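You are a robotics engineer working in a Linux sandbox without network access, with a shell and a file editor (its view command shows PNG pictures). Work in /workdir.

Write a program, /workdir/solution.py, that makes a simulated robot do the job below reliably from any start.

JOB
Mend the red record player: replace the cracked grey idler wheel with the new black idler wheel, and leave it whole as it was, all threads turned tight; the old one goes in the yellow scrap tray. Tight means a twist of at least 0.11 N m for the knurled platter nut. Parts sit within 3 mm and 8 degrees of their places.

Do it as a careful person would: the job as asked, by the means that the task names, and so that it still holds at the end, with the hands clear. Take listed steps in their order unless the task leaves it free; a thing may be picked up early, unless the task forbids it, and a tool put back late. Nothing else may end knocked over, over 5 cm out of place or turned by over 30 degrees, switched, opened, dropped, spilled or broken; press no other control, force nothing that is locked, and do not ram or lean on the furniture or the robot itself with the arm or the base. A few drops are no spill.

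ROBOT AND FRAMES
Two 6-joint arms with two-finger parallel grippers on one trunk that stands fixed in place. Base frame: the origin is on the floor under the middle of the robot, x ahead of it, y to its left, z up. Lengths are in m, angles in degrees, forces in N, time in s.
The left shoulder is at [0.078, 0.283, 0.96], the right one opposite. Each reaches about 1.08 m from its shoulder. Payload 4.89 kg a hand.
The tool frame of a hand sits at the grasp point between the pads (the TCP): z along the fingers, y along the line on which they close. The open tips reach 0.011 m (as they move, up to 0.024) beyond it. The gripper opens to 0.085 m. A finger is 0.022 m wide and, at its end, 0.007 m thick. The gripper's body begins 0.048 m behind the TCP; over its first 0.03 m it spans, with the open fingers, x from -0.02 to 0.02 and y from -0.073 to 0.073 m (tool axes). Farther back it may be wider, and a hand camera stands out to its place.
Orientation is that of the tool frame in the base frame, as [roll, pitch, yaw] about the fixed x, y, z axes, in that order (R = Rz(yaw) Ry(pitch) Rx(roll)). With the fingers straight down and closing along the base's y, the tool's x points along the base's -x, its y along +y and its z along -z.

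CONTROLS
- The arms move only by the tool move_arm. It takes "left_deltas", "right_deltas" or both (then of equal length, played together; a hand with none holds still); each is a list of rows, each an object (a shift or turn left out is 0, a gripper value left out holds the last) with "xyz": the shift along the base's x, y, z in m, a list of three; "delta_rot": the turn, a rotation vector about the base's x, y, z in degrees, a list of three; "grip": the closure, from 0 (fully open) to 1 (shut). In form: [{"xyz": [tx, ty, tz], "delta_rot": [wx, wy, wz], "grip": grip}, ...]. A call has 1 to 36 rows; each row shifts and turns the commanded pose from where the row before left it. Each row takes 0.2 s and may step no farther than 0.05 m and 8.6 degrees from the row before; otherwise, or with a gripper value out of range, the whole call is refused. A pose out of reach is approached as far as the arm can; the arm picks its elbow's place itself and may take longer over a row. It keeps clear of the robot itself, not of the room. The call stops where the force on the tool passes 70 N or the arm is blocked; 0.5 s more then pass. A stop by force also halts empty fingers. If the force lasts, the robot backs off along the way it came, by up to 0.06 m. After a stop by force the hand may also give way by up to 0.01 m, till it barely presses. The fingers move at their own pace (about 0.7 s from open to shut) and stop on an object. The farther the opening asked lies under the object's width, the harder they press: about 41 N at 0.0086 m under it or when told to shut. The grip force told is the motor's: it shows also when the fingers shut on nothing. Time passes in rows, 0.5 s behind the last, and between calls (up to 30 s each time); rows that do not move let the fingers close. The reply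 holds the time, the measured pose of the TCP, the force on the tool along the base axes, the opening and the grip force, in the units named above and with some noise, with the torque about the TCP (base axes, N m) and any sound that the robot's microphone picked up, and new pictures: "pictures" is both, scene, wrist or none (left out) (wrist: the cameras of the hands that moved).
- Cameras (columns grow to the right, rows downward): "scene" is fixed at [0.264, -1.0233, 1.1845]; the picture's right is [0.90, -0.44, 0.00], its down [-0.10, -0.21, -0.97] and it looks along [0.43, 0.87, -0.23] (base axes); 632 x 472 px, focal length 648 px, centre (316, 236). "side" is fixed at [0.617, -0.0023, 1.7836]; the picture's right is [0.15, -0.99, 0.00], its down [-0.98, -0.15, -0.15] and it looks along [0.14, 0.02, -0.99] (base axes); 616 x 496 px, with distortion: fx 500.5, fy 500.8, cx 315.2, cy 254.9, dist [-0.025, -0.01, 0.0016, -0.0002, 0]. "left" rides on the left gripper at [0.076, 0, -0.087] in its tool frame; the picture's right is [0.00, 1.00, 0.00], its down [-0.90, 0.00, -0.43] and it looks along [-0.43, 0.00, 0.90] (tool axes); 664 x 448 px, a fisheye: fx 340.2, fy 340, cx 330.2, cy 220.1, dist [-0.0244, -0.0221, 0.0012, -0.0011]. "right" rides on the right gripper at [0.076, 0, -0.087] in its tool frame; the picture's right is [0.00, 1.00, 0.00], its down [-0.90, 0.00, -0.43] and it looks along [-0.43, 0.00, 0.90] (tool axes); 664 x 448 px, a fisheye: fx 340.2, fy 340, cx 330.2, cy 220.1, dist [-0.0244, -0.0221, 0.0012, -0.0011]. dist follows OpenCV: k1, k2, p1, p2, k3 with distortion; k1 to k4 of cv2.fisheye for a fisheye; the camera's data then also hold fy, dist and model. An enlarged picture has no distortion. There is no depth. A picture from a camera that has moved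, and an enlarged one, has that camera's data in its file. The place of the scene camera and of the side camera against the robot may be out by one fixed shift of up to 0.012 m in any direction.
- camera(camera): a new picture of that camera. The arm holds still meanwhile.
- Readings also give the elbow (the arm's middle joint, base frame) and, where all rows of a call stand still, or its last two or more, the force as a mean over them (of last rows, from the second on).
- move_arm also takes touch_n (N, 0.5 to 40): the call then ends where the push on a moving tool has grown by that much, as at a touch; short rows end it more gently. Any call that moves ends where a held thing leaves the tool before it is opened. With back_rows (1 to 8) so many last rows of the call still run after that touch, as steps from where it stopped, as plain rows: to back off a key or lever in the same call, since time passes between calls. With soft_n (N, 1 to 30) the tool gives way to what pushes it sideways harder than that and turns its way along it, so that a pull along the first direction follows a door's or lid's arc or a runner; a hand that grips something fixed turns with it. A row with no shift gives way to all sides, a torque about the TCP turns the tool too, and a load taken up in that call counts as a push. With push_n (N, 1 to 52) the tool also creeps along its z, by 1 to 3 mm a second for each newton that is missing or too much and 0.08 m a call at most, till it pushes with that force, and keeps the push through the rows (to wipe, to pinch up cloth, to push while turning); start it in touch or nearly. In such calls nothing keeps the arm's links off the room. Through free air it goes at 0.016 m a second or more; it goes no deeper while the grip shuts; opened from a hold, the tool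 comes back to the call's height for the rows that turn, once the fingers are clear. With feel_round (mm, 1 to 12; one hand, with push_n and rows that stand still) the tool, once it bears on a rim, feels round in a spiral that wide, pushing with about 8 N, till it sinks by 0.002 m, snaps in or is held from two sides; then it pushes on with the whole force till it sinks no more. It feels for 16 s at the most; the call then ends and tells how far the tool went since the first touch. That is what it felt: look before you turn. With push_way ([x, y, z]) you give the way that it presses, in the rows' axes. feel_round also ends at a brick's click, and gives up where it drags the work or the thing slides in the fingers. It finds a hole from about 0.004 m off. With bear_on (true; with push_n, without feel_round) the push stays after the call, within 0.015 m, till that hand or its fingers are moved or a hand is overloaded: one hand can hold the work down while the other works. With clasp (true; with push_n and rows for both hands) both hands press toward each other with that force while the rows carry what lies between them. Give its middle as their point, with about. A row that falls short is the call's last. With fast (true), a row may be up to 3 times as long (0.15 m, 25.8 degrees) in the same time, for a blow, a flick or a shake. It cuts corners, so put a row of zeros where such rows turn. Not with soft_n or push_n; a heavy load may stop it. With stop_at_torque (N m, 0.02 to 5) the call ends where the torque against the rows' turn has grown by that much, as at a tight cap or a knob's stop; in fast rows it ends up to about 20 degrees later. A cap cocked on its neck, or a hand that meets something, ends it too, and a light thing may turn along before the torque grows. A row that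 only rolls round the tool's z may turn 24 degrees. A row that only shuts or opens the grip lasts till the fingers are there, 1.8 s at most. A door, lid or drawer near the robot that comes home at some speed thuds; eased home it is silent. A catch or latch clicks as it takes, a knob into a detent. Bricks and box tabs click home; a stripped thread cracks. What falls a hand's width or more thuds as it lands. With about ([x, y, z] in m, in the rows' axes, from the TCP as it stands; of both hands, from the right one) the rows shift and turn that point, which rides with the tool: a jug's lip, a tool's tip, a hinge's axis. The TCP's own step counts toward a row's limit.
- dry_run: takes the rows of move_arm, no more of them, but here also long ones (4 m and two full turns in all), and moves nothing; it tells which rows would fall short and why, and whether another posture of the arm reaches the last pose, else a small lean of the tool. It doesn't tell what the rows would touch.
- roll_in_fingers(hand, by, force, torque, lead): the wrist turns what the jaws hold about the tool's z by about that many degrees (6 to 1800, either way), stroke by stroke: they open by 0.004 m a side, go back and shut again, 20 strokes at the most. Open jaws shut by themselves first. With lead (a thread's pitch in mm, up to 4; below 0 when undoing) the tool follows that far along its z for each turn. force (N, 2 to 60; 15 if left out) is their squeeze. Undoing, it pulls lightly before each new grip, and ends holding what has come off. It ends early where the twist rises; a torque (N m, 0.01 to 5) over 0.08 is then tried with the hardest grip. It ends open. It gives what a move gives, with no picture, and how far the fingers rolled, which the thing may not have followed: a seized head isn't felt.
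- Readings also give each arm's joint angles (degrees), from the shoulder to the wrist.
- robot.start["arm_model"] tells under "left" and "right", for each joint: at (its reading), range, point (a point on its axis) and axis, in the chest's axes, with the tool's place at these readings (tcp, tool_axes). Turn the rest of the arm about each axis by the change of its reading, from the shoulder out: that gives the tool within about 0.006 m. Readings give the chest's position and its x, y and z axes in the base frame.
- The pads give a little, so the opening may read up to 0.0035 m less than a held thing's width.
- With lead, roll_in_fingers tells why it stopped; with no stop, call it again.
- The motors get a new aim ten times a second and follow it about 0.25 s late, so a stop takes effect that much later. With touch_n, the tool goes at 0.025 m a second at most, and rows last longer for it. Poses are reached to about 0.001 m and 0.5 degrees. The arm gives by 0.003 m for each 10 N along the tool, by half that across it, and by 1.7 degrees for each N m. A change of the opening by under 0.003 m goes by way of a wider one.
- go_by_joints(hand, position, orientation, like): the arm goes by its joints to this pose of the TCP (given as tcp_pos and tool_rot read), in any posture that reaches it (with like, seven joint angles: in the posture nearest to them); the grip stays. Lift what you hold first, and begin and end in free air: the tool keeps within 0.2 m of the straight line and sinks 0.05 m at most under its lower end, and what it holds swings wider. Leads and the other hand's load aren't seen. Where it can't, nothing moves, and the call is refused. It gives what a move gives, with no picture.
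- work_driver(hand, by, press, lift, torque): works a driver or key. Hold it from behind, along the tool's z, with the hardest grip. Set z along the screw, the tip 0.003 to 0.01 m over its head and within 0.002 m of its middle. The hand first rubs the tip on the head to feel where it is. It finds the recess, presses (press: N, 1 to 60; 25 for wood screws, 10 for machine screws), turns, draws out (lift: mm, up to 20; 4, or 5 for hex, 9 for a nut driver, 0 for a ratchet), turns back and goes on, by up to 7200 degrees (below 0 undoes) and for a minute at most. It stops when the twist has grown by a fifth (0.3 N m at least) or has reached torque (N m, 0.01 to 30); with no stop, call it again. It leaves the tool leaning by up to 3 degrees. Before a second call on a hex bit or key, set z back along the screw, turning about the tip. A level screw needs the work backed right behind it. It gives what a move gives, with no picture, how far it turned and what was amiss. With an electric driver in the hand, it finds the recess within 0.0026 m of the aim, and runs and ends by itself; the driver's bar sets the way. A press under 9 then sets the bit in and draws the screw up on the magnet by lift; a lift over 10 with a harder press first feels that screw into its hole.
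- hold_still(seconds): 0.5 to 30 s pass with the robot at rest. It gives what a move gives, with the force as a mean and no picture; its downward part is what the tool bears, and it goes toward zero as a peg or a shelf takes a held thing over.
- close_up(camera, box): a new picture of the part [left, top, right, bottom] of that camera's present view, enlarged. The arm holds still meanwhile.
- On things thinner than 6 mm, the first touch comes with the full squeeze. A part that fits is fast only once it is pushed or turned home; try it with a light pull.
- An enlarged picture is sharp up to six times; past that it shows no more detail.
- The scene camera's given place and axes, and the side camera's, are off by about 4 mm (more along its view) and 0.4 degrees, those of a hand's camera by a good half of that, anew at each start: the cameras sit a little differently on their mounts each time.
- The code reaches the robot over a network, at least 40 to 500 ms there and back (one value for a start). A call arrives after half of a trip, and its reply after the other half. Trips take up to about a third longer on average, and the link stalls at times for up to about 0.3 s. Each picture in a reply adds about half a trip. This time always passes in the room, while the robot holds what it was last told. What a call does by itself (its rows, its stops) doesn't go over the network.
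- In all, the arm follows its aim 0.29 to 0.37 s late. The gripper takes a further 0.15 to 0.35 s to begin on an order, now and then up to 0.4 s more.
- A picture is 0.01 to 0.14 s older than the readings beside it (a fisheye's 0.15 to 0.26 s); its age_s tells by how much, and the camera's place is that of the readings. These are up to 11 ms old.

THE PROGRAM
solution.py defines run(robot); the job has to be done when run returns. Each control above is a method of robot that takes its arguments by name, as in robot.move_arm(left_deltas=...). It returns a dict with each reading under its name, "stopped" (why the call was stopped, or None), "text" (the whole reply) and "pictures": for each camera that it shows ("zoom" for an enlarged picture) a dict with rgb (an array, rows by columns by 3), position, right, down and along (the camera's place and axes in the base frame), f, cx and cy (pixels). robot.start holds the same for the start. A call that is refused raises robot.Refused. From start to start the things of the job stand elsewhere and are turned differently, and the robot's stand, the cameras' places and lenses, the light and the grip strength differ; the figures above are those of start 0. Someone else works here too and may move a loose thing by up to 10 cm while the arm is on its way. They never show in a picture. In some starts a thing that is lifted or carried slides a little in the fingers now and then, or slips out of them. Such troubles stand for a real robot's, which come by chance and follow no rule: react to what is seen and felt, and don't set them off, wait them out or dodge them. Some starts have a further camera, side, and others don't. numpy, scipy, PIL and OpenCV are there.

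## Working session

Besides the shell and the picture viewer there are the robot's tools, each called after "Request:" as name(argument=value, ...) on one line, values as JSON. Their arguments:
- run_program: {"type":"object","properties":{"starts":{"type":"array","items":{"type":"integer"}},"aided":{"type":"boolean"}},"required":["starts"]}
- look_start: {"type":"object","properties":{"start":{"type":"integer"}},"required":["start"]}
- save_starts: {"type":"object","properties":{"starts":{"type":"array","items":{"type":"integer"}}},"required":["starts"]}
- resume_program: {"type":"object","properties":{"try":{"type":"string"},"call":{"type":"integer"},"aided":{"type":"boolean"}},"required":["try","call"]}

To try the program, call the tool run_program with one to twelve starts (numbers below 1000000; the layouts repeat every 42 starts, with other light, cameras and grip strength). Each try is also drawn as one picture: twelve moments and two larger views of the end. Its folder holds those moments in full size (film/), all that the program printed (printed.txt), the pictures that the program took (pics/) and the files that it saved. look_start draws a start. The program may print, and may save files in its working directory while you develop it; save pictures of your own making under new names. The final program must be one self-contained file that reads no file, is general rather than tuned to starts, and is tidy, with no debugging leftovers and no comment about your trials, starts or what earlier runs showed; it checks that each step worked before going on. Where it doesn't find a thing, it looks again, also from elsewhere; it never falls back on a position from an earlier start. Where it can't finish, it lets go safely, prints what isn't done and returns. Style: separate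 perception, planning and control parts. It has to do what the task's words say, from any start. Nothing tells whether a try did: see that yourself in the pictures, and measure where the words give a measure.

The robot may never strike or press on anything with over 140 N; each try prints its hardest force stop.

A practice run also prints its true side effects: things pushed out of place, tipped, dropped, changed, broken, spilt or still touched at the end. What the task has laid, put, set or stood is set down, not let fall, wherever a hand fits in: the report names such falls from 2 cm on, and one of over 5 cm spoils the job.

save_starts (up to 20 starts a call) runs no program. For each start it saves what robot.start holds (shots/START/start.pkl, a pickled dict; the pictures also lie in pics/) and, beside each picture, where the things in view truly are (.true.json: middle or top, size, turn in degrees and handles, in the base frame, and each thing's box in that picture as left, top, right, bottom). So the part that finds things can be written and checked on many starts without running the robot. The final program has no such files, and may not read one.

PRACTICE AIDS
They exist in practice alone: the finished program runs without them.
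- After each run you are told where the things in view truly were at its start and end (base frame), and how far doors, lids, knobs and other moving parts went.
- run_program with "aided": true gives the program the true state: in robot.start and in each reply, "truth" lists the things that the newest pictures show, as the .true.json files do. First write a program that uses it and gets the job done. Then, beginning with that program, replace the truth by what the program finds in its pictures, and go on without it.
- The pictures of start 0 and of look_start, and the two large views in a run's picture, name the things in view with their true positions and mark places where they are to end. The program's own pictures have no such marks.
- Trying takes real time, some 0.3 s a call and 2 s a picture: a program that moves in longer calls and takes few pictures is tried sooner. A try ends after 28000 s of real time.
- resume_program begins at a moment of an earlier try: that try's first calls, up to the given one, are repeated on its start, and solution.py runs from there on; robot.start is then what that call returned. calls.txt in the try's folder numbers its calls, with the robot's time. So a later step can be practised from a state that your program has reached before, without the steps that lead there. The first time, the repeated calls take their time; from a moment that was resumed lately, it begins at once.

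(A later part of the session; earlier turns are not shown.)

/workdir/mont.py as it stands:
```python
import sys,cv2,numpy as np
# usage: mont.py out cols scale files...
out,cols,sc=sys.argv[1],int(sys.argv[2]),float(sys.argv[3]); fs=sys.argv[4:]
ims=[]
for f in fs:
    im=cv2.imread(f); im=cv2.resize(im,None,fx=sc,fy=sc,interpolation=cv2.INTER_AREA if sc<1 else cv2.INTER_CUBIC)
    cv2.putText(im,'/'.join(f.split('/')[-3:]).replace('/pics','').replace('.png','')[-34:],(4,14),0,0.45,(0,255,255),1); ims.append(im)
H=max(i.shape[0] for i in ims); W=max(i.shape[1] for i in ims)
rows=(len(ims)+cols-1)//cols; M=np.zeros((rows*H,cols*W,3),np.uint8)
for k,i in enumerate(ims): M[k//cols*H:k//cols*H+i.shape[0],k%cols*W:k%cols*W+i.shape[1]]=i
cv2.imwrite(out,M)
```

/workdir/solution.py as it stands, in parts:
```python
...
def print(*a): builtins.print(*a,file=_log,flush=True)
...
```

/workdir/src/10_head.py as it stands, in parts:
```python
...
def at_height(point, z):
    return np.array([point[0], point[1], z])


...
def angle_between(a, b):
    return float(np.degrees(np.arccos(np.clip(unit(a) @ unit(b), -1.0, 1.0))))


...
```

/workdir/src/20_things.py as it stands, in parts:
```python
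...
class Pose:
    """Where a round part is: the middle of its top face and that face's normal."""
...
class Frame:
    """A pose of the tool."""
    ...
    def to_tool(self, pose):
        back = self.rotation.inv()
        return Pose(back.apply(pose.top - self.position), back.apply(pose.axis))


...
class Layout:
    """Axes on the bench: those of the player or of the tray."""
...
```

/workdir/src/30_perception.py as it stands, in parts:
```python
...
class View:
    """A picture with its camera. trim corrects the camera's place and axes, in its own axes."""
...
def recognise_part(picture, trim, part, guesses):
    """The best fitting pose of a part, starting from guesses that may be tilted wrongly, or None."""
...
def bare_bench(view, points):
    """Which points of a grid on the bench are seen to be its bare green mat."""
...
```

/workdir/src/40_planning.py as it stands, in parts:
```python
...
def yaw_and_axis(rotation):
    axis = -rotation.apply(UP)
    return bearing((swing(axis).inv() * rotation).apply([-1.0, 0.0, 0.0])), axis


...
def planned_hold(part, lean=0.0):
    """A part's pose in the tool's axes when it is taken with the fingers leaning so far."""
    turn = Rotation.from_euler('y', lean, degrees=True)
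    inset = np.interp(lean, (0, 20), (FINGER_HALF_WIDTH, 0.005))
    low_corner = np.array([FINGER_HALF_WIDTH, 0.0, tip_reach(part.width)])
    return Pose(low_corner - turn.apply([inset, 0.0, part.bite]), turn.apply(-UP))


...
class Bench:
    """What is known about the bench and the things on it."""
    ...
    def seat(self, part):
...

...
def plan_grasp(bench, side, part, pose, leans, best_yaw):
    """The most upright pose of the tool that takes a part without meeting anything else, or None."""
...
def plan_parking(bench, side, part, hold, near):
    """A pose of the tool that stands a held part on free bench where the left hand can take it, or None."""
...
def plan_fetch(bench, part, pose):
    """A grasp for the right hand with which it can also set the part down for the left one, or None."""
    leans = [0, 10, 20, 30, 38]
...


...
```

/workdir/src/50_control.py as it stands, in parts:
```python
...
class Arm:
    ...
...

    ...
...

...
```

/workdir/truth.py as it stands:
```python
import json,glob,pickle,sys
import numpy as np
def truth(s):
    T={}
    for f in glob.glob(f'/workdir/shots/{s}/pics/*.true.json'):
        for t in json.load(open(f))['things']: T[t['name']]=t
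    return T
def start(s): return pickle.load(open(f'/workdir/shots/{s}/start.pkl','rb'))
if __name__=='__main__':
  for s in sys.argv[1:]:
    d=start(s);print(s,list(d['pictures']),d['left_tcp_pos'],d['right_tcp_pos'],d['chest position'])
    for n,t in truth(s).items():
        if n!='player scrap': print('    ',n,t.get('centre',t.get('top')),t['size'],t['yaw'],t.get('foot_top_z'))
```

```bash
    while leans and plan_parking(bench, 'right', part, planned_hold(part, leans[0]), pose.top) is None:
        leans.pop(0)
    return plan_grasp(bench, 'right', part, pose, leans, outward('right', pose.top))


def plan_scrapping(bench, side, part, hold):
    """A pose of the tool that lays a held part on the tray's floor, as flat and central as it can, or None."""
    points = hand_points(part.width + FINGER_ROOM)
    out = outward(side, bench.tray.origin)
    options = [(slant, (x, y), turn) for slant in range(0, 31, 6) for turn in range(-60, 61, 15)
               for x in (-0.022, -0.011, 0.0, 0.011, 0.022) for y in (-0.014, 0.0, 0.014)]
    for slant, offset, turn in sorted(options, key=lambda o: o[0] + 600 * np.hypot(*o[1]) + 0.03 * abs(o[2])):
        axis = leaning(out, slant)
        top = bench.tray.point(offset, bench.level + TRAY_FLOOR + top_above_support(part, axis))
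        frame = frame_for(hold, Pose(top, axis), out + turn)
        if (reaches(side, frame, 0.003) and reaches(side, frame.shifted(0.08 * UP), 0.003)
                and bench.clearance(frame, points, 0.007) > -0.003):
            return frame
    return None


def plan_search(bench, near):
    """Points on the bench to look at, beginning where a thing was last seen."""
    points = [np.array([x, y, bench.level]) for x in (0.72, 0.95) for y in np.arange(-0.4, 0.7, 0.2)]
    return [at_height(near, bench.level), *sorted(points, key=lambda point: flat_distance(point, near))]
EOF
python - <<'EOF'
import re
s=open('/workdir/src/40_planning.py').read()
a=s.index("    height = max(frame.position[2] - bench.clearance(frame, tool_points, 0.015)")
b=s.index("    rise, fall =")
s=s[:a]+"""    floor = bench.level + BOARD_HEIGHT
    height = 0.010 + max(max(frame.position[2] - bench.clearance(frame, tool_points, 0.015),
                             floor - frame.rotation.apply(tool_points)[:, 2].min()) for frame in frames)
"""+s[b:]
open('/workdir/src/40_planning.py','w').write(s)
EOF
cat > src/50_control.py <<'EOF'


# =============================================================================
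# Control
# =============================================================================

MAX_ROWS = 36
STILL = {}


class Trouble(Exception):
    """A step did not work out; another attempt may."""


class Dropped(Trouble):
    """A part has left the fingers."""


def row(shift=(0.0, 0.0, 0.0), turn=(0.0, 0.0, 0.0)):
    return {'xyz': [float(v) for v in shift], 'delta_rot': [float(v) for v in turn]}


def grip_row(gap):
    return {'grip': float(np.clip(1 - gap / FULL_OPENING, 0.0, 1.0))}


def roll_rows(degrees, step):
    count = int(np.ceil(abs(degrees) / step))
    return [{'delta_rot': [0.0, 0.0, degrees / count]}] * count


def leg_rows(start, goal, step):
    """Rows from one pose to another that speed up and slow down gently."""
    (yaw0, axis0), (yaw1, axis1) = yaw_and_axis(start.rotation), yaw_and_axis(goal.rotation)
    turn = 1.1 * abs(yaw1 - yaw0) + angle_between(axis0, axis1)
    count = int(max(np.linalg.norm(goal.position - start.position) / step, turn / 8.2)) + 1
    speeds = np.array([0.25, 0.65, *[1.0] * (count - 1), 0.65, 0.25] if count > 1 else [0.5, 0.5])
    frames = [start, *frames_between(start, goal, np.cumsum(speeds) / speeds.sum())]
    return [row(b.position - a.position, (b.rotation * a.rotation.inv()).as_rotvec(degrees=True))
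            for a, b in zip(frames, frames[1:])]


class Arm:
    """One arm with its hand and camera. hold is the pose of the held part in the tool's axes."""

    def __init__(self, robot, side):
        self.robot, self.side, self.reading = robot, side, robot.start
        self.aim = self.first_frame = self.frame
        self.first_view = View(robot.start['pictures'][side])
        self.trim = np.zeros(6)
        self.part = self.hold = None

    def read(self, name):
        return self.reading[f'{self.side}_{name}']

    @property
    def frame(self):
        return Frame(np.array(self.read('tcp_pos')), Rotation.from_euler('xyz', self.read('tool_rot'), degrees=True))

    @property
    def gap(self):
        return self.read('finger_gap')

    @property
    def held_pose(self):
        return self.frame.to_base(self.hold)

    def heard(self, sound):
        return any(line.startswith('heard') and sound in line for line in self.reading['text'].splitlines())

    def send(self, rows, **options):
        """Run rows and keep track of the commanded pose; tells whether the call was stopped."""
        self.reading = self.robot.move_arm(**{f'{self.side}_deltas': rows}, **options)
        position, rotation = self.aim.position, self.aim.rotation
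        for step in rows:
            position = position + step.get('xyz', 0.0)
            rotation = Rotation.from_rotvec(step.get('delta_rot', np.zeros(3)), degrees=True) * rotation
        miss, twist = self.frame.position - position, (self.frame.rotation * rotation.inv()).as_rotvec()
        share = 0.3 if np.linalg.norm(miss) < 0.004 and np.linalg.norm(twist) < 0.03 else 1.0
        if self.reading['stopped'] and 'touch_n' in options:
            way = unit(rows[0]['xyz'])
            miss, twist, share = (miss @ way) * way, 0.0 * twist, 1.0
        elif self.reading['stopped'] or 'push_n' in options:
            share = 1.0
        self.aim = Frame(position + share * miss, Rotation.from_rotvec(share * twist) * rotation)
        if self.part and self.gap < self.part.width - 0.006:
            raise Dropped(f'the {self.part.name} slipped out of the fingers')
        return bool(self.reading['stopped'])

    def move(self, *waypoints, gap=None, pause=0):
        """Go through poses in free air; with a gap the fingers are set on the way."""
        step = 0.035 if self.part else 0.048
        rows = [r for start, goal in zip((self.aim, *waypoints), waypoints) for r in leg_rows(start, goal, step)]
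        rows += [STILL] * pause
        if gap is not None and abs(gap - self.gap) > 0.003:
            rows[0] = {**rows[0], **grip_row(gap)}
        for first in range(0, len(rows), MAX_ROWS):
            if self.send(rows[first:first + MAX_ROWS]):
                raise Trouble(f'the {self.side} arm was stopped on its way')
        if np.linalg.norm(self.frame.position - waypoints[-1].position) > 0.006:
            raise Trouble(f'the {self.side} arm fell short of its goal')

    def touch(self, shift, force, step=0.0015):
        """Move slowly until the push has grown by the force; tells whether it has."""
        count = int(np.clip(np.ceil(np.linalg.norm(shift) / step), 1, MAX_ROWS))
        return self.send([row(shift / count)] * count, touch_n=force)

    def grasp(self, part, pose):
        """Shut the fingers on a part that lies between them at this pose."""
        self.send([grip_row(0.0), STILL])
        if abs(self.gap - part.width) > 0.003:
            raise Trouble(f'the fingers did not shut on the {part.name}')
        hold = self.frame.to_tool(pose)
        self.part, self.hold = part, Pose(hold.top * [1, 0, 1], unit(hold.axis * [1, 0, 1]))

    def release(self):
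        gap = self.gap + FINGER_ROOM
        self.part = self.hold = None
        self.send([grip_row(gap)])

    def picture(self):
        return self.robot.camera(camera=self.side)['pictures'][self.side]

    def close_up(self, point, radius):
        """An enlarged picture of what lies within the radius of a point."""
        point = self.first_frame.to_base(self.frame.to_tool(Pose(point))).top
        size = np.array(self.first_view.rgb.shape[1::-1])
        half = min(max(radius / self.first_view.pixel_size(point), 30.0), size[1] / 2 - 1)
        centre = np.clip(self.first_view.project(point), half, size - 1 - half)
        box = [int(v) for v in (*(centre - half), *(centre + half))]
        return self.robot.close_up(camera=self.side, box=box)['pictures']['zoom']
EOF
cat > src/60_job.py <<'EOF'


# =============================================================================
# The job
# =============================================================================

ATTEMPTS = 5
REST = {'left': Frame(np.array([0.58, 0.48, 0.98]), FINGERS_DOWN),
        'right': Frame(np.array([0.58, -0.46, 0.98]), FINGERS_DOWN)}
SURVEY = (('right', (0.90, -0.12)), ('right', (0.76, -0.06)), ('left', (0.78, 0.52)), ('left', (0.80, 0.22)))
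STROKE = 288.0                          # a whole number of the nut's flats
STROKE_LEAD = THREAD_PITCH * STROKE / 360
SNUG_TORQUE, TIGHT_TORQUE = 0.10, 0.24  # the second is well over the 0.11 N m asked for


class Mender:
    """The steps of the repair. Each one checks its outcome and raises Trouble if it is wrong."""

    def __init__(self, robot):
        self.left, self.right = Arm(robot, 'left'), Arm(robot, 'right')
        self.bench = Bench()
        self.free_strokes = 0

    # ---- Getting about

    def travel(self, arm, goal, gap=None, pause=0):
        if goal is None:
            raise Trouble(f'the {arm.side} hand has no way to get there')
        other = self.right if arm is self.left else self.left
        if goal is not REST[arm.side] and abs(other.frame.position[1] - goal.position[1]) < 0.45:
            self.rest(other)
        points = hand_points(max(arm.gap, gap or 0.0))
        if arm.part:
            points = np.vstack([points, underside_points(arm.part, arm.hold)])
        arm.move(*plan_route(self.bench, arm.aim, goal, points), gap=gap, pause=pause)

    def rest(self, arm):
        if np.linalg.norm(arm.frame.position - REST[arm.side].position) > 0.02:
            self.travel(arm, REST[arm.side])

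    # ---- Looking

    def note(self, arm, picture):
        view = View(picture, arm.trim)
        self.bench.bare |= bare_bench(view, self.bench.grid)
        return view

    def look_at(self, arm, target, distance):
        self.travel(arm, plan_view(arm.side, target, distance), None if arm.part else FULL_OPENING, pause=2)
        return self.note(arm, arm.picture())

    def views_around(self, near):
        """Pictures of the bench, from the place given outward, each by the hand that suits it."""
        for target in plan_search(self.bench, near):
            arm = self.left if target[1] > 0.0 else self.right
            if plan_view(arm.side, target, 0.30):
                yield arm, self.look_at(arm, target, 0.30)

    def identify(self, arm, view, part, heights):
        """The pose of a part if it is in the picture that this hand has just taken, or None."""
        for guess in spot_candidates(view, part, heights)[:3]:
            tilted = [Pose(guess.top, leaning(direction, 18)) for direction in range(0, 360, 45)]
            picture = arm.close_up(guess.top, part.width / 2 + 0.015)
            pose = recognise_part(picture, arm.trim, part, [guess, *tilted])
            if pose:
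                return pose
        return None

    def survey(self):
        """Find the free bench, the tray, the new wheel and the player."""
        bench = self.bench
        for arm in (self.left, self.right):
            self.note(arm, arm.first_view.picture)
        for side, place in SURVEY:
            arm = self.left if side == 'left' else self.right
            view = self.look_at(arm, at_height(place, bench.level), 0.34)
            if side == 'right':
                bench.tray = find_tray(view, bench.level) or bench.tray
            if side == 'right' and NEW_WHEEL not in bench.places:
                pose = self.identify(arm, view, NEW_WHEEL, [bench.level + NEW_WHEEL.height + BOARD_HEIGHT / 2])
                if pose:
                    bench.places[NEW_WHEEL] = pose
        for arm, view in chain([(arm, view)], self.views_around(at_height(SURVEY[-1][1], 0.0))):
            hubs = spot_candidates(view, PLATTER, [bench.level + PLATTER.seat])
            if hubs:
                bench.player = Layout(hubs[0].top, find_player_yaw(view, hubs[0].top, bench.level))
                bench.places.update({part: bench.seat(part) for part in (NUT, PLATTER, CAP, OLD_WHEEL)})
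                return
        raise Trouble('the record player is not in sight')

    def gauge(self):
        """Feel the height of the nut, then fit its place and the left camera's mount to pictures of it."""
        arm, bench = self.left, self.bench

        def over(pose, yaw):
            return backed_off(frame_for(planned_hold(NUT), pose, yaw))

        nut = bench.seat(NUT)
        self.travel(arm, over(nut, 0.0).shifted(0.01 * UP), NUT.width + FINGER_ROOM, pause=2)
        nut = follow_part(arm.close_up(nut.top, 0.036), arm.trim, NUT, nut, 0.02, 0.008)
        if nut is None:
            raise Trouble('the platter nut is not in sight')
        arm.move(Frame(nut.top + (tip_reach(0.0) + 0.016) * UP, FINGERS_DOWN), gap=0.0, pause=4)
        if not arm.touch(-0.028 * UP, 3.0):
            raise Trouble('the platter nut was not felt')
        nut = Pose(at_height(nut.top, arm.frame.position[2] - tip_reach(0.0)))
        bench.level = nut.top[2] - NUT.seat
        arm.move(over(nut, 0.0), gap=NUT.width + FINGER_ROOM, pause=3)
        pictures = [arm.close_up(nut.top, 0.026)]
        for turn in (STROKE / 2 - 36, 36 - STROKE):
            arm.send(roll_rows(turn, 22) + [STILL] * 2)
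            pictures.append(arm.close_up(nut.top, 0.026))
        nut, support, trim = calibrate_camera(pictures, arm.trim, NUT, nut, 0.0, 0.0)
        if support < 0.5:
            raise Trouble('the pictures of the platter nut do not agree')
        arm.trim, bench.player.origin = trim, nut.top
        bench.places.update({part: bench.seat(part) for part in (NUT, PLATTER, CAP, OLD_WHEEL)})

    def search(self, part):
        bench = self.bench
        near = bench.last_seen.get(part, at_height(SURVEY[0][1], 0.0))
        heights = [bench.level + support + part.height for support in (BOARD_HEIGHT / 2, DECK_HEIGHT + 0.005)]
        if part is NUT:
            heights.append(bench.level + NUT.seat - 0.005)
        for arm, view in self.views_around(near):
            pose = self.identify(arm, view, part, heights)
            if pose:
                bench.places[part] = pose
                return
        raise Trouble(f'the {part.name} is not in sight')

    def look_closely(self, arm, part, expected):
        """The pose of a part that lies in front of the fingers, near where it is expected, or None."""
        picture = arm.close_up(expected.top, part.width / 2 + 0.014)
        seen = follow_part(picture, arm.trim, part, expected, 0.012, 0.003, 6.0)
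        return seen and self.bench.resting(part, seen, View(picture, arm.trim).position)

    def check_hold(self, arm):
        """See whether the held part has slid in the fingers, and go by where it is now."""
        expected = arm.held_pose
        picture = arm.close_up(expected.top, arm.part.width / 2 + 0.012)
        seen = find_held_part(picture, arm.trim, arm.part, expected, arm.frame.rotation)
        if seen is None:
            raise Trouble(f'the {arm.part.name} is no longer held squarely')
        if np.linalg.norm(seen.top - expected.top) > 0.0012 or angle_between(seen.axis, expected.axis) > 3:
            arm.hold = arm.frame.to_tool(seen)

    # ---- Taking hold

    def approach(self, arm, part, plan):
        """Bring the open fingers round a part, after a last look at it; gives its pose."""
        bench = self.bench
        for _ in range(3):
            expected = bench.places[part]
            grasp = plan(expected)
            self.travel(arm, grasp and backed_off(grasp), part.width + FINGER_ROOM, pause=2)
            pose = self.look_closely(arm, part, expected)
            if pose is None:
                bench.forget(part, expected.top)
                raise Trouble(f'the {part.name} is not where it was')
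            bench.places[part] = pose
            if np.linalg.norm(pose.top - expected.top) < 0.008 and angle_between(pose.axis, expected.axis) < 8:
                break
        grasp = plan(pose)
        if grasp is None:
            raise Trouble(f'the fingers have no room round the {part.name}')
        arm.move(backed_off(grasp), backed_off(grasp, part.bite + 0.004))
        way = grasp.position - arm.aim.position
        if arm.touch(way, 4.0, 0.0025):
            arm.move(backed_off(arm.frame, 0.003))
            if (grasp.position - arm.frame.position) @ unit(way) > part.bite - 0.002:
                bench.rule_out(pose.top, 0.0)
                raise Trouble(f'the fingers met something beside the {part.name}')
        return pose

    def pick(self, arm, part, plan):
        pose = self.approach(arm, part, plan)
        arm.grasp(part, pose)
        del self.bench.places[part]
        if self.bench.is_on_seat(part, pose):
            self.note_post(part, pose)
            if part is NUT:
                self.unscrew()
            if arm.touch((part.entry + 0.008) * UP, 25.0, 0.004):
                raise Trouble(f'the {part.name} does not come off')

    def note_post(self, part, pose):
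        """Correct the player's turn by a part that is seen on the idler pin."""
        bench = self.bench
        if part in (CAP, OLD_WHEEL):
            bench.pin = pose.top
            bench.player.yaw = bearing(pose.top - bench.player.origin) - bearing(IDLER_PIN)

    def left_grasp(self, part, pose):
        if part is NUT and self.bench.is_on_seat(part, pose):
            return frame_for(planned_hold(NUT), pose, -STROKE / 2)
        return plan_grasp(self.bench, 'left', part, pose, [0], self.bench.work_yaw)

    def bring_within_reach(self, part):
        """Find a part and, if the left hand cannot take it, let the right one set it down nearer."""
        if part not in self.bench.places:
            self.search(part)
        if self.left_grasp(part, self.bench.places[part]) is None:
            self.pick(self.right, part, lambda pose: plan_fetch(self.bench, part, pose))
            self.park(self.right)

    def take(self, part):
        self.bring_within_reach(part)
        self.pick(self.left, part, lambda pose: self.left_grasp(part, pose))

    # ---- Letting go

    def set_down(self, arm, goal):
        """Lower the held part until it rests, then let go."""
        part = arm.part
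        self.travel(arm, goal and goal.shifted(0.012 * UP))
        if not arm.touch(-0.018 * UP, part.weight + 3.0) or arm.frame.position[2] > goal.position[2] + 0.009:
            self.bench.rule_out(arm.held_pose.top, part.radius)
            raise Trouble(f'the {part.name} found no level rest')
        floor = goal.to_base(arm.hold)
        lying = at_height(arm.held_pose.top, floor.top[2] - top_above_support(part, floor.axis) + part.height)
        arm.release()
        self.bench.places[part] = Pose(lying)
        arm.move(arm.aim.shifted(HOVER * UP))

    def park(self, arm):
        self.set_down(arm, plan_parking(self.bench, arm.side, arm.part, arm.hold, arm.frame.position))

    def lower_onto_post(self, yaw, play):
        """Feed the held part onto its pin or spindle until it is no more than the play above its seat."""
        arm, part = self.left, self.left.part
        seat = self.bench.seat(part)
        self.travel(arm, frame_for(arm.hold, seat.shifted((part.entry + 0.010) * UP), yaw), pause=2)
        self.check_hold(arm)
        arm.move(frame_for(arm.hold, seat.shifted((part.entry + 0.003) * UP), yaw))

        def height():
            return arm.held_pose.top[2] - seat.top[2]

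        for _ in range(5):
            before = height()
            touched = arm.touch(-(before + 0.004) * UP, part.weight + 4.0)
            if height() < -0.003 or not touched:
                raise Trouble(f'the {part.name} missed its place')
            if height() < play:
                return
            if before - height() < 0.0005:
                arm.send([STILL] * 5, push_n=10.0, feel_round=4.0)
        raise Trouble(f'the {part.name} does not go on')

    def confirm_seated(self, part):
        """Let go, lift the hand and see that the part sits where it belongs."""
        arm, bench = self.left, self.bench
        seat = bench.seat(part)
        arm.release()
        arm.move(arm.aim.shifted(HOVER * UP), pause=2)
        pose = self.look_closely(arm, part, seat)
        if pose is None:
            bench.forget(part, seat.top)
        else:
            bench.places[part] = pose
        if pose is None or np.linalg.norm(pose.top - seat.top) > 0.003 or pose.tilt > 6:
            raise Trouble(f'the {part.name} is not seen on its seat')

    # ---- The nut

    def regrip_nut(self, top, yaw):
        """Open, turn the wrist back to a yaw and take the nut again."""
        arm = self.left
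        pose = Pose(at_height(self.bench.seat(NUT).top, top))
        goal = frame_for(planned_hold(NUT), pose, yaw)
        arm.part = None
        arm.send([grip_row(NUT.width + 0.010)] + roll_rows(yaw - yaw_and_axis(arm.aim.rotation)[0], 23))
        arm.move(goal)
        arm.grasp(NUT, pose)

    def nut_is_free(self):
        return not self.left.touch(0.006 * UP, 3.0, 0.001)

    def unscrew(self):
        arm = self.left
        top = arm.held_pose.top[2]
        highest = self.bench.seat(NUT).top[2] + NUT.entry
        for strokes in range(1, 16):
            arm.send([row(1.5 * STROKE_LEAD * UP)] + roll_rows(STROKE, 21))
            top = min(top + STROKE_LEAD, highest)
            if self.nut_is_free():
                self.free_strokes = max(self.free_strokes, strokes - 3)
                return
            self.regrip_nut(top, -STROKE / 2)
        raise Trouble('the platter nut does not come off')

    def start_nut(self):
        """Set the nut on the spindle and turn it until the thread holds it."""
        arm = self.left
        self.take(NUT)
        self.lower_onto_post(STROKE / 2, NUT.entry + 0.002)
        arm.send(roll_rows(-STROKE, 12), push_n=5.0, stop_at_torque=0.2)
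        arm.send([row(0.001 * UP), STILL])
        if self.nut_is_free():
            raise Trouble('the thread of the platter nut did not catch')

    def tighten_nut(self):
        arm = self.left
        seat = self.bench.seat(NUT).top[2]
        for stroke in range(1, 16):
            self.regrip_nut(max(seat, seat + NUT.entry - (stroke + 1) * STROKE_LEAD), STROKE / 2)
            rows = roll_rows(-STROKE, 21 if stroke < self.free_strokes else 8)
            if arm.send(rows, stop_at_torque=SNUG_TORQUE) and self.nip_up(seat):
                return self.confirm_seated(NUT)
        raise Trouble('the platter nut does not get tight')

    def nip_up(self, seat):
        """Turn on in small steps; tells whether the twist has reached the tight torque."""
        arm = self.left
        if yaw_and_axis(arm.aim.rotation)[0] < -70:
            self.regrip_nut(seat, 0.0)
        for _ in range(30):
            arm.send(roll_rows(-2.5, 2.5))
            if arm.read('wrist_torque')[2] >= TIGHT_TORQUE:
                return True
        return False

    # ---- The steps

    def take_off(self, part):
        self.take(part)
        self.park(self.left)

    def locate_tray(self):
        bench = self.bench
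        near = bench.tray.origin if bench.tray else at_height(SURVEY[1][1], 0.0)
        for _, view in self.views_around(near):
            tray = find_tray(view, bench.level)
            if tray:
                bench.tray = tray
                return
        raise Trouble('the scrap tray is not in sight')

    def scrap_old_wheel(self):
        arm, bench = self.left, self.bench
        if bench.tray is None:
            self.locate_tray()
        self.take(OLD_WHEEL)
        bench.tray = find_tray(self.look_at(arm, bench.tray.origin, 0.21), bench.level) or bench.tray
        self.set_down(arm, plan_scrapping(bench, arm.side, OLD_WHEEL, arm.hold))
        view = self.look_at(arm, bench.tray.origin, 0.24)
        bench.tray = find_tray(view, bench.level)
        pose = self.look_closely(arm, OLD_WHEEL, bench.places[OLD_WHEEL])
        if not (bench.tray and pose and bench.is_in_tray(pose.top)):
            raise Trouble('the grey idler wheel is not seen in the scrap tray')

    def put_on(self, part):
        arm = self.left
        self.take(part)
        self.lower_onto_post(self.bench.work_yaw, 0.0022 if part is CAP else 0.0015)
        if part is CAP and not arm.heard('snap'):
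            arm.send([STILL] * 8, push_n=16.0)
        self.confirm_seated(part)

    def steps(self):
        return (('find the things on the bench', self.survey),
                ('measure the record player', self.gauge),
                ('bring the black idler wheel near', lambda: self.bring_within_reach(NEW_WHEEL)),
                ('take off the platter nut', lambda: self.take_off(NUT)),
                ('take off the platter', lambda: self.take_off(PLATTER)),
                ('take off the idler cap', lambda: self.take_off(CAP)),
                ('lay the grey idler wheel in the scrap tray', self.scrap_old_wheel),
                ('put on the black idler wheel', lambda: self.put_on(NEW_WHEEL)),
                ('press on the idler cap', lambda: self.put_on(CAP)),
                ('put on the platter', lambda: self.put_on(PLATTER)),
                ('start the platter nut on its thread', self.start_nut),
                ('turn the platter nut tight', self.tighten_nut))

    def free_hands(self):
        """After trouble: note a dropped part as lost, and stand a held one on the bench."""
        for arm in (self.left, self.right):
            part = arm.part
            if part and arm.gap < part.width - 0.006:
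                self.bench.forget(part, arm.held_pose.top)
                arm.part = None
            elif part and arm.touch((part.entry + 0.008) * UP, 12.0, 0.002):
                self.bench.places[part] = arm.held_pose
                arm.release()
            elif part:
                self.park(arm)
            if arm.frame.position[2] < self.bench.level + 0.15:
                if arm.gap > 0.005 and arm.read('grasp_force') > 5:
                    arm.release()
                arm.move(arm.aim.shifted(0.02 * UP))

    def attempt(self, step):
        """Run a step until it works; gives the last trouble if it never does."""
        trouble = None
        for _ in range(ATTEMPTS):
            try:
                if trouble:
                    self.free_hands()
                step()
                return None
            except Trouble as error:
                trouble = error
        return trouble

    def withdraw(self):
        self.rest(self.left)
        self.rest(self.right)


def run(robot):
    mender = Mender(robot)
    steps = mender.steps()
    for index, (_, step) in enumerate(steps):
        trouble = mender.attempt(step)
        if trouble:
            mender.attempt(mender.free_hands)
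            print(f'Stopped: {trouble}. Not done: ' + '; '.join(name for name, _ in steps[index:]) + '.')
            break
    mender.attempt(mender.withdraw)
EOF
python - <<'EOF'
s=open('/workdir/src/10_head.py').read()
s=s.replace("from dataclasses import dataclass, field, replace\n","from dataclasses import dataclass, field, replace\nfrom itertools import chain\n")
open('/workdir/src/10_head.py','w').write(s)
s=open('/workdir/src/20_things.py').read()
s=s.replace("    rings: tuple\n","    rings: tuple\n    weight: float = 0.0\n")
s=s.replace("(Ring(0.01875), Ring(0.0044)))","(Ring(0.01875), Ring(0.0044)), weight=3.7)")
open('/workdir/src/20_things.py','w').write(s)
s=open('/workdir/src/40_planning.py').read()
s=s.replace("self.player = self.tray = None","self.player = self.pin = self.tray = None")
s=s.replace("""        return Pose(self.player.point((0.0, 0.0) if part in (NUT, PLATTER) else IDLER_PIN, self.level + part.seat))
""","""        pin = self.player.point(IDLER_PIN) if self.pin is None else self.pin
        return Pose(at_height(self.player.origin if part in (NUT, PLATTER) else pin, self.level + part.seat))
""")
open('/workdir/src/40_planning.py','w').write(s)
EOF
ls runs/008_start0/pics runs/009_start0/pics runs/011_start0/pics | grep -v json | tr '\n' ' '
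```

```text
runs/008_start0/pics: 048_zoom.png 050_left.png 055_zoom.png 061_left.png 061_scene.png 063_zoom.png 065_left.png 068_left.png 069_left.png 071_zoom.png 072_zoom.png 073_zoom.png  runs/009_start0/pics: 072_left.png 079_zoom.png 093_zoom.png 094_zoom.png 100_zoom.png 109_zoom.png 120_zoom.png 121_zoom.png 124_zoom.png  runs/011_start0/pics: 196_zoom.png 197_zoom.png 200_zoom.png 202_zoom.png 
```

```bash
cd /workdir; python mont.py m.png 5 0.42 runs/008_start0/pics/{048,055,063}_zoom.png runs/009_start0/pics/{079,093,094,100,109,120}_zoom.png runs/011_start0/pics/196_zoom.png
```

```text
(no output)
```

View /workdir/m.png

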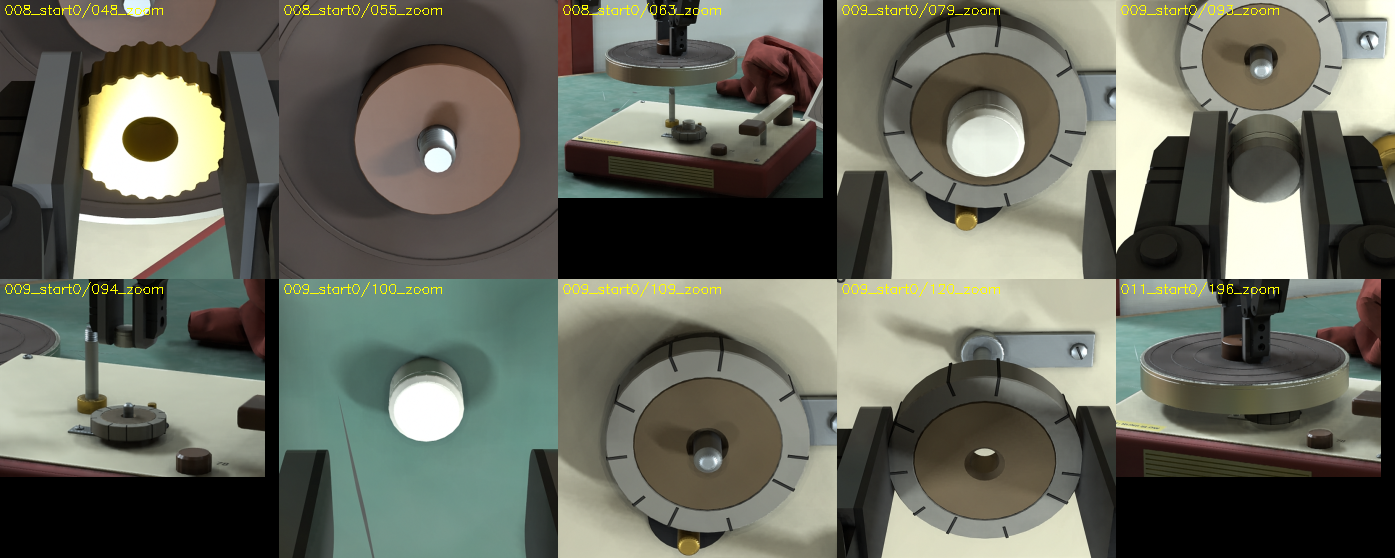

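```bash
cd /workdir; python - <<'EOF'
s=open('/workdir/src/60_job.py').read()
s=s.replace("""        seen = find_held_part(picture, arm.trim, arm.part, expected, arm.frame.rotation)
""","""        closing = arm.frame.rotation.apply([0.0, 1.0, 0.0])
        guesses = [Pose(expected.top, Rotation.from_rotvec(tilt * closing, degrees=True).apply(expected.axis))
                   for tilt in (0, -12, 12, -24, 24)]
        seen = recognise_part(picture, arm.trim, arm.part, guesses)
""")
open('/workdir/src/60_job.py','w').write(s)
EOF
cat > hook.py <<'EOF'


# ---- development logging ----
import traceback as _tb, time as _time
np.set_printoptions(precision=1, suppress=True, linewidth=220)
_log = open('log.txt', 'w')
_depth = [0]
_calls = [0]
def _p(*a): print(' ' * _depth[0] + ' '.join(str(x) for x in a), file=_log, flush=True)
def _s(v):
    if isinstance(v, Part): return v.name
    if isinstance(v, Arm): return v.side
    if isinstance(v, Pose): return 'P%s t%.1f' % (v.top * 1000, v.tilt)
    if isinstance(v, Frame):
        y, a = yaw_and_axis(v.rotation); return 'F%s y%.0f t%.0f' % (v.position * 1000, y, angle_between(a, UP))
    if isinstance(v, Layout): return 'L%s y%.1f' % (v.origin * 1000, v.yaw)
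    if isinstance(v, np.ndarray): return str(v * 1000)
    if isinstance(v, float): return '%.4g' % v
    if isinstance(v, (list, tuple)): return '[' + ', '.join(_s(x) for x in v[:3]) + ']'
    if isinstance(v, (dict, View, Bench)) or callable(v): return '.'
    return str(v)
def _wrap(f, name, skip, enter=True):
    def g(*a, **k):
        if enter: _p('>', name, *[_s(x) for x in a[skip:]])
        _depth[0] += 1
        try:
            r = f(*a, **k)
        except Trouble as e:
            if not getattr(e, 'told', 0): _p('!! TROUBLE', e, '@call', _calls[0]); e.told = 1
            raise
        finally:
            _depth[0] -= 1
        if r is not None or not enter: _p('=', name, _s(r))
        return r
    return g
for _n, _f in list(vars(Mender).items()):
    if callable(_f) and _n not in ('__init__', 'travel', 'rest', 'note', 'views_around', 'steps', 'left_grasp', 'attempt', 'regrip_nut', 'nut_is_free'):
        setattr(Mender, _n, _wrap(_f, _n, 1))
for _n in ('follow_part', 'recognise_part', 'calibrate_camera', 'find_tray', 'find_player_yaw', 'spot_candidates'):
    globals()[_n] = _wrap(globals()[_n], _n, 9, False)
_fit = fit_pose
def fit_pose(*a, **k):
    r = _fit(*a, **k); _p('. fit', _s(r[0]), 'support %.2f' % r[1]); return r
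class _Robot:
    def __init__(s, robot): s._r = robot; s.start = robot.start; s.Refused = robot.Refused
    def __getattr__(s, name):
        def g(**k):
            r = getattr(s._r, name)(**k); _calls[0] += 1
            if name == 'move_arm':
                h = 'left' if 'left_deltas' in k else 'right'
                fr = Frame(np.array(r[h + '_tcp_pos']), Rotation.from_euler('xyz', r[h + '_tool_rot'], degrees=True))
                extra = [l for l in r['text'].split('\n') if not l.startswith(('left_', 'right_', 'chest', 't:', 'left joints', 'right joints', 'stopped'))]
                _p('#%d t%.0f' % (_calls[0], r['t']), h[0], len(k[h + '_deltas']), {a: b for a, b in k.items() if 'deltas' not in a} or '', _s(fr),
                   'f', r[h + '_contact_force'], 'tz', r[h + '_wrist_torque'][2], 'gap %.1f' % (r[h + '_finger_gap'] * 1000), (r['stopped'] or '')[:90], ' | '.join(extra)[:200])
            else:
                _p('#%d' % _calls[0], name, k)
                for t in r.get('truth') or []:
                    if name == 'close_up' and any(n in t['name'] for n in ('nut', 'platter', 'wheel', 'cap')):
                        _p('   T', t['name'], t.get('centre'), t.get('foot_top_z'))
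            return r
        return g
_run = run
def run(robot):
    try:
        _run(_Robot(robot))
    except Exception:
        _p(_tb.format_exc()); raise
    _p('cpu', _time.process_time())
EOF
cat > build.sh <<'EOF'
#!/bin/bash
cd /workdir; cat src/*.py > solution.py; [ "$1" = final ] || cat hook.py >> solution.py; python -m py_compile solution.py && python -m pyflakes solution.py 2>/dev/null; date
EOF
chmod +x build.sh; ./build.sh
cat > t_plan.py <<'EOF'
import time,glob
for f in sorted(glob.glob('/workdir/src/*.py')): exec(open(f).read())
from truth import truth,start
np.set_printoptions(precision=3,suppress=True,linewidth=200)
def S(f):
    if f is None: return 'NONE'
    y,a=yaw_and_axis(f.rotation); return '%s y%.0f t%.0f'%(f.position,y,angle_between(a,UP))
for s in range(32):
    d=start(s);T=truth(s); b=Bench(); t0=time.time()
    for c in('left','right','side'):
        if c in d['pictures']: b.bare|=bare_bench(View(d['pictures'][c]),b.grid)
    b.player=Layout(np.array(T['knurled platter nut']['centre']),T['red record player']['yaw'])
    if 'yellow scrap tray' not in T: continue
    b.tray=Layout(np.array(T['yellow scrap tray']['centre']),T['yellow scrap tray']['yaw'])
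    w=Pose(at_height(T['black idler wheel']['centre'],T['black idler wheel']['centre'][2]+0.005)); b.places[NEW_WHEEL]=w
    g=plan_fetch(b,NEW_WHEEL,w); hold=g and g.to_tool(w)
    p=g and plan_parking(b,'right',NEW_WHEEL,hold,w.top)
    print(s,'fetch',S(g),'park',S(p),'platter',S(plan_parking(b,'left',PLATTER,planned_hold(PLATTER),b.player.origin)),'scrap',S(plan_scrapping(b,'left',OLD_WHEEL,planned_hold(OLD_WHEEL))),'ow',S(plan_grasp(b,'left',OLD_WHEEL,b.seat(OLD_WHEEL),[0],b.work_yaw))[-9:],round(time.time()-t0,1))
EOF
python t_plan.py
```

```text
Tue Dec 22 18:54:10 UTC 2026
0 fetch [ 0.94  -0.222  0.753] y13 t0 park [ 0.702 -0.216  0.753] y18 t0 platter [0.714 0.432 0.778] y42 t0 scrap [ 0.696 -0.094  0.757] y-39 t0 ow 5] y42 t0 0.9
2 fetch [ 0.966 -0.117  0.755] y18 t10 park [ 0.833 -0.048  0.755] y26 t10 platter [0.774 0.384 0.778] y44 t0 scrap [ 0.765 -0.231  0.761] y-43 t12 ow 5] y44 t0 0.5
3 fetch [ 0.929 -0.002  0.756] y26 t20 park [ 0.724 -0.193  0.756] y19 t20 platter [0.726 0.408 0.778] y-1 t0 scrap [ 0.731 -0.072  0.757] y-36 t0 ow 5] y-1 t0 0.6
4 fetch [ 0.9   -0.249  0.762] y12 t0 park [ 0.762 -0.024  0.753] y29 t0 platter [0.834 0.372 0.778] y12 t0 scrap [ 0.756 -0.15   0.757] y-39 t0 ow 5] y12 t0 0.7
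5 fetch [ 0.955 -0.163  0.763] y16 t10 park [ 0.833 -0.048  0.755] y26 t10 platter [0.798 0.408 0.778] y10 t0 scrap [ 0.732 -0.154  0.757] y-41 t0 ow 5] y10 t0 0.4
6 fetch [ 0.837 -0.239  0.761] y13 t0 park [ 0.798 -0.108  0.753] y23 t0 platter [0.714 0.36  0.778] y39 t0 scrap [ 0.693 -0.197  0.757] y-44 t0 ow 5] y39 t0 0.4
7 fetch [ 0.901 -0.147  0.762] y18 t0 park [ 0.858 -0.012  0.753] y27 t0 platter [0.93  0.456 0.778] y-20 t0 scrap [ 0.749 -0.105  0.757] y-37 t0 ow ] y-20 t0 0.4
8 fetch [ 0.917 -0.126  0.762] y19 t0 park [ 0.762 -0.036  0.753] y29 t0 platter [0.726 0.348 0.778] y36 t0 scrap [ 0.75  -0.155  0.757] y-40 t0 ow 5] y36 t0 0.6
9 fetch [ 0.855 -0.193  0.762] y16 t0 park [ 0.678 -0.24   0.753] y16 t0 platter [0.894 0.396 0.778] y-34 t0 scrap [ 0.708 -0.129  0.757] y-40 t0 ow ] y-34 t0 0.7
10 fetch [ 1.013 -0.153  0.762] y16 t20 park [ 0.76  -0.025  0.756] y29 t20 platter [0.762 0.348 0.778] y-38 t0 scrap [ 0.784 -0.145  0.759] y-38 t6 ow ] y-38 t0 0.7
11 fetch [ 0.933 -0.06   0.764] y22 t10 park [ 0.761 -0.024  0.755] y29 t10 platter [0.798 0.396 0.778] y23 t0 scrap [ 0.756 -0.144  0.757] y-39 t0 ow 5] y23 t0 0.5
12 fetch [ 0.927 -0.092  0.755] y21 t10 park [ 0.809 -0.084  0.755] y24 t10 platter [0.726 0.348 0.778] y18 t0 scrap [ 0.704 -0.202  0.757] y-44 t0 ow 5] y18 t0 0.4
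13 fetch [ 0.996 -0.154  0.756] y16 t20 park [ 0.808 -0.049  0.756] y26 t20 platter [0.714 0.384 0.778] y46 t0 scrap [ 0.738 -0.171  0.757] y-41 t0 ow 5] y46 t0 0.6
14 fetch [ 0.857 -0.056  0.762] y25 t0 park [ 0.798 -0.024  0.753] y28 t0 platter [0.726 0.42  0.778] y28 t0 scrap [ 0.695 -0.067  0.757] y-37 t0 ow 5] y28 t0 0.4
15 fetch [ 0.947 -0.126  0.764] y18 t10 park [ 0.821 -0.072  0.755] y25 t10 platter [0.93  0.42  0.778] y-31 t0 scrap [ 0.764 -0.188  0.759] y-41 t6 ow ] y-31 t0 0.5
16 fetch [ 1.    -0.068  0.756] y21 t30 park [ 0.804 -0.039  0.756] y27 t30 platter [0.858 0.456 0.778] y-29 t0 scrap [ 0.749 -0.146  0.757] y-39 t0 ow ] y-29 t0 0.5
17 fetch [ 0.939 -0.119  0.764] y19 t10 park [ 0.713 -0.037  0.755] y30 t10 platter [0.882 0.384 0.778] y-0 t0 scrap [ 0.758 -0.15   0.757] y-39 t0 ow 5] y-0 t0 0.6
18 fetch [ 1.034 -0.164  0.756] y15 t30 park [ 0.792 -0.111  0.756] y23 t30 platter [0.87  0.336 0.778] y-6 t0 scrap [ 0.769 -0.238  0.763] y-43 t18 ow 5] y-6 t0 0.6
19 fetch [ 0.894 -0.159  0.762] y17 t0 park [ 0.81  -0.084  0.753] y24 t0 platter [0.846 0.396 0.778] y-0 t0 scrap [ 0.777 -0.22   0.761] y-42 t12 ow 5] y-0 t0 0.5
20 fetch [ 0.932 -0.186  0.762] y15 t0 park [ 0.726 -0.192  0.753] y19 t0 platter [0.918 0.396 0.778] y2 t0 scrap [ 0.788 -0.081  0.757] y-35 t0 ow 05] y2 t0 0.6
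21 fetch [ 0.858 -0.052  0.762] y25 t0 park [ 0.786 -0.084  0.753] y25 t0 platter [0.87  0.564 0.778] y-20 t0 scrap [0.714 0.022 0.757] y-31 t0 ow ] y-20 t0 0.4
22 fetch [ 0.89  -0.156  0.762] y18 t0 park [ 0.798 -0.072  0.753] y25 t0 platter [0.75  0.384 0.778] y-67 t0 scrap [ 0.741 -0.181  0.757] y-41 t0 ow ] y-67 t0 0.4
23 fetch [ 0.99  -0.093  0.756] y19 t20 park [ 0.772 -0.061  0.756] y27 t20 platter [0.942 0.36  0.778] y-11 t0 scrap [ 0.778 -0.179  0.759] y-40 t6 ow ] y-11 t0 0.4
24 fetch [ 0.967 -0.152  0.755] y6 t10 park [ 0.797 -0.072  0.755] y25 t10 platter [0.882 0.384 0.778] y-20 t0 scrap [ 0.698 -0.151  0.757] y-42 t0 ow ] y-20 t0 0.5
25 fetch [ 0.922 -0.083  0.764] y21 t10 park [0.857 0.024 0.755] y29 t10 platter [0.81  0.48  0.778] y27 t0 scrap [ 0.763 -0.073  0.757] y-35 t0 ow 5] y27 t0 0.4
26 fetch [ 0.978 -0.068  0.756] y21 t20 park [ 0.724 -0.001  0.756] y32 t20 platter [0.726 0.372 0.778] y-47 t0 scrap [ 0.733 -0.121  0.757] y-39 t0 ow ] y-47 t0 0.5
27 fetch [ 1.015 -0.124  0.765] y17 t30 park [0.876 0.045 0.756] y30 t30 platter [0.87  0.528 0.778] y11 t0 scrap [ 0.79  -0.038  0.757] y-32 t0 ow 5] y11 t0 0.8
28 fetch [ 0.914 -0.048  0.755] y24 t10 park [ 0.833 -0.048  0.755] y26 t10 platter [0.762 0.396 0.778] y1 t0 scrap [ 0.707 -0.168  0.757] y-42 t0 ow 05] y1 t0 0.4
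29 fetch [ 0.872 -0.09   0.762] y22 t0 park [ 0.678 -0.24   0.753] y16 t0 platter [0.786 0.36  0.778] y4 t0 scrap [ 0.723 -0.127  0.757] y-40 t0 ow 05] y4 t0 0.6
30 fetch [ 0.909 -0.153  0.762] y17 t0 park [0.762 0.012 0.753] y32 t0 platter NONE scrap [ 0.741 -0.117  0.757] y-38 t0 ow ] y-19 t0 0.6
31 fetch [ 0.871 -0.207  0.762] y15 t0 park [ 0.786 -0.108  0.753] y23 t0 platter [0.906 0.348 0.778] y-2 t0 scrap [ 0.732 -0.219  0.759] y-44 t6 ow 5] y-2 t0 0.4
```

Request:
run_program(starts=[0,5,16], aided=true)

```text
start 0: the program ran to its end; ended at 458 s after 205 calls; force stops 0; side effects: none; picture: runs/016_start0/film.png
truly, at the start (base frame, m): red record player middle [0.819, 0.198, 0.78], turned -48.0 degrees; black idler wheel middle [0.94, -0.222, 0.734], turned -83.0 degrees; record platter middle [0.798, 0.222, 0.802], turned -48.0 degrees; knurled platter nut middle [0.798, 0.222, 0.828], turned -48.0 degrees; player scrap top [0.696, -0.094, 0.734], turned -92.0 degrees; yellow scrap tray middle [0.696, -0.094, 0.744], turned -92.0 degrees; new spares board middle [0.841, -0.071, 0.734], turned -88.0 degrees
truly, at the end (base frame, m): red record player middle [0.819, 0.198, 0.78], turned -48.0 degrees; black idler wheel middle [0.666, 0.132, 0.734], turned -78.0 degrees; record platter middle [0.715, 0.433, 0.748], turned -48.0 degrees; white idler cap middle [0.714, 0.084, 0.735], turned -46.0 degrees; knurled platter nut middle [0.929, 0.298, 0.736], turned 3.0 degrees; cracked grey idler wheel middle [0.698, -0.098, 0.738], turned -129.0 degrees; player scrap top [0.696, -0.094, 0.734], turned -92.0 degrees
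Stopped: the black idler wheel missed its place. Not done: put on the black idler wheel; press on the idler cap; put on the platter; start the platter nut on its thread; turn the platter nut tight.

start 5: the program ran to its end; ended at 366 s after 154 calls; force stops 0; side effects: player keeper is still touched; picture: runs/016_start5/film.png
truly, at the start (base frame, m): red record player middle [0.818, 0.167, 0.78], turned -80.0 degrees; black idler wheel middle [0.956, -0.163, 0.742], turned -101.0 degrees; record platter middle [0.812, 0.199, 0.802], turned -80.0 degrees; knurled platter nut middle [0.812, 0.199, 0.828], turned -80.0 degrees; player scrap top [0.732, -0.154, 0.734], turned -111.0 degrees; yellow scrap tray middle [0.732, -0.154, 0.744], turned -111.0 degrees
truly, at the end (base frame, m): red record player middle [0.818, 0.167, 0.78], turned -80.0 degrees; black idler wheel middle [0.779, 0.15, 0.787], turned -73.0 degrees; record platter middle [0.797, 0.408, 0.748], turned -80.0 degrees; white idler cap middle [0.58, 0.48, 0.961], turned -96.0 degrees; knurled platter nut middle [0.667, 0.155, 0.736], turned -61.0 degrees; cracked grey idler wheel middle [0.735, -0.156, 0.738], turned -131.0 degrees; player scrap top [0.732, -0.154, 0.734], turned -111.0 degrees; yellow scrap tray middle [0.732, -0.154, 0.744], turned -111.0 degrees
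Stopped: the left hand has no way to get there. Not done: press on the idler cap; put on the platter; start the platter nut on its thread; turn the platter nut tight.

start 16: the program ran to its end; ended at 376 s after 183 calls; force stops 0; side effects: none; picture: runs/016_start16/film.png
truly, at the start (base frame, m): red record player middle [0.841, 0.184, 0.78], turned -119.0 degrees; black idler wheel middle [1.006, -0.066, 0.734], turned 141.0 degrees; record platter middle [0.857, 0.212, 0.802], turned -119.0 degrees; knurled platter nut middle [0.857, 0.212, 0.828], turned -119.0 degrees; player scrap top [0.749, -0.146, 0.734], turned -94.0 degrees; yellow scrap tray middle [0.749, -0.146, 0.744], turned -94.0 degrees; new spares board middle [0.884, -0.142, 0.734], turned -91.0 degrees
truly, at the end (base frame, m): red record player middle [0.841, 0.184, 0.78], turned -119.0 degrees; black idler wheel middle [0.727, 0.3, 0.734], turned 148.0 degrees; record platter middle [0.86, 0.456, 0.748], turned -119.0 degrees; white idler cap middle [0.703, 0.251, 0.735], turned -118.0 degrees; knurled platter nut middle [0.93, 0.348, 0.736], turned -139.0 degrees; cracked grey idler wheel middle [0.753, -0.148, 0.738], turned -130.0 degrees; player scrap top [0.749, -0.146, 0.734], turned -94.0 degrees; yellow scrap tray middle [0.749, -0.146, 0.744], turned -94.0 degrees
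Stopped: the black idler wheel is no longer held squarely. Not done: put on the black idler wheel; press on the idler cap; put on the platter; start the platter nut on its thread; turn the platter nut tight.
```

```bash
cd /workdir; ls -d runs/* | tail -3; for r in $(ls -d runs/* | tail -3); do wc -l $r/log.txt; grep -n 'TROUBLE\|Error\|cpu' $r/log.txt | head -20; done
```

```text
runs/016_start0
runs/016_start16
runs/016_start5
492 runs/016_start0/log.txt
288:  !! TROUBLE the black idler wheel missed its place @call 126
336:  !! TROUBLE the black idler wheel missed its place @call 144
384:  !! TROUBLE the black idler wheel missed its place @call 162
432:  !! TROUBLE the black idler wheel missed its place @call 180
480:  !! TROUBLE the black idler wheel missed its place @call 198
492:cpu 11.054484084
501 runs/016_start16/log.txt
170:   !! TROUBLE the platter slipped out of the fingers @call 85
319:   !! TROUBLE the black idler wheel is no longer held squarely @call 131
362:   !! TROUBLE the black idler wheel is no longer held squarely @call 144
388:    !! TROUBLE the black idler wheel is not where it was @call 152
444:   !! TROUBLE the black idler wheel is no longer held squarely @call 163
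489:   !! TROUBLE the black idler wheel is no longer held squarely @call 176
501:cpu 12.863832899
390 runs/016_start5/log.txt
342:  !! TROUBLE the idler cap does not go on @call 144
347:   !! TROUBLE the left hand has no way to get there @call 145
352:   !! TROUBLE the left hand has no way to get there @call 146
357:   !! TROUBLE the left hand has no way to get there @call 147
362:   !! TROUBLE the left hand has no way to get there @call 148
367:   !! TROUBLE the left hand has no way to get there @call 149
372:   !! TROUBLE the left hand has no way to get there @call 150
377:   !! TROUBLE the left hand has no way to get there @call 151
382:   !! TROUBLE the left hand has no way to get there @call 152
387:   !! TROUBLE the left hand has no way to get there @call 153
390:cpu 15.923944405
```

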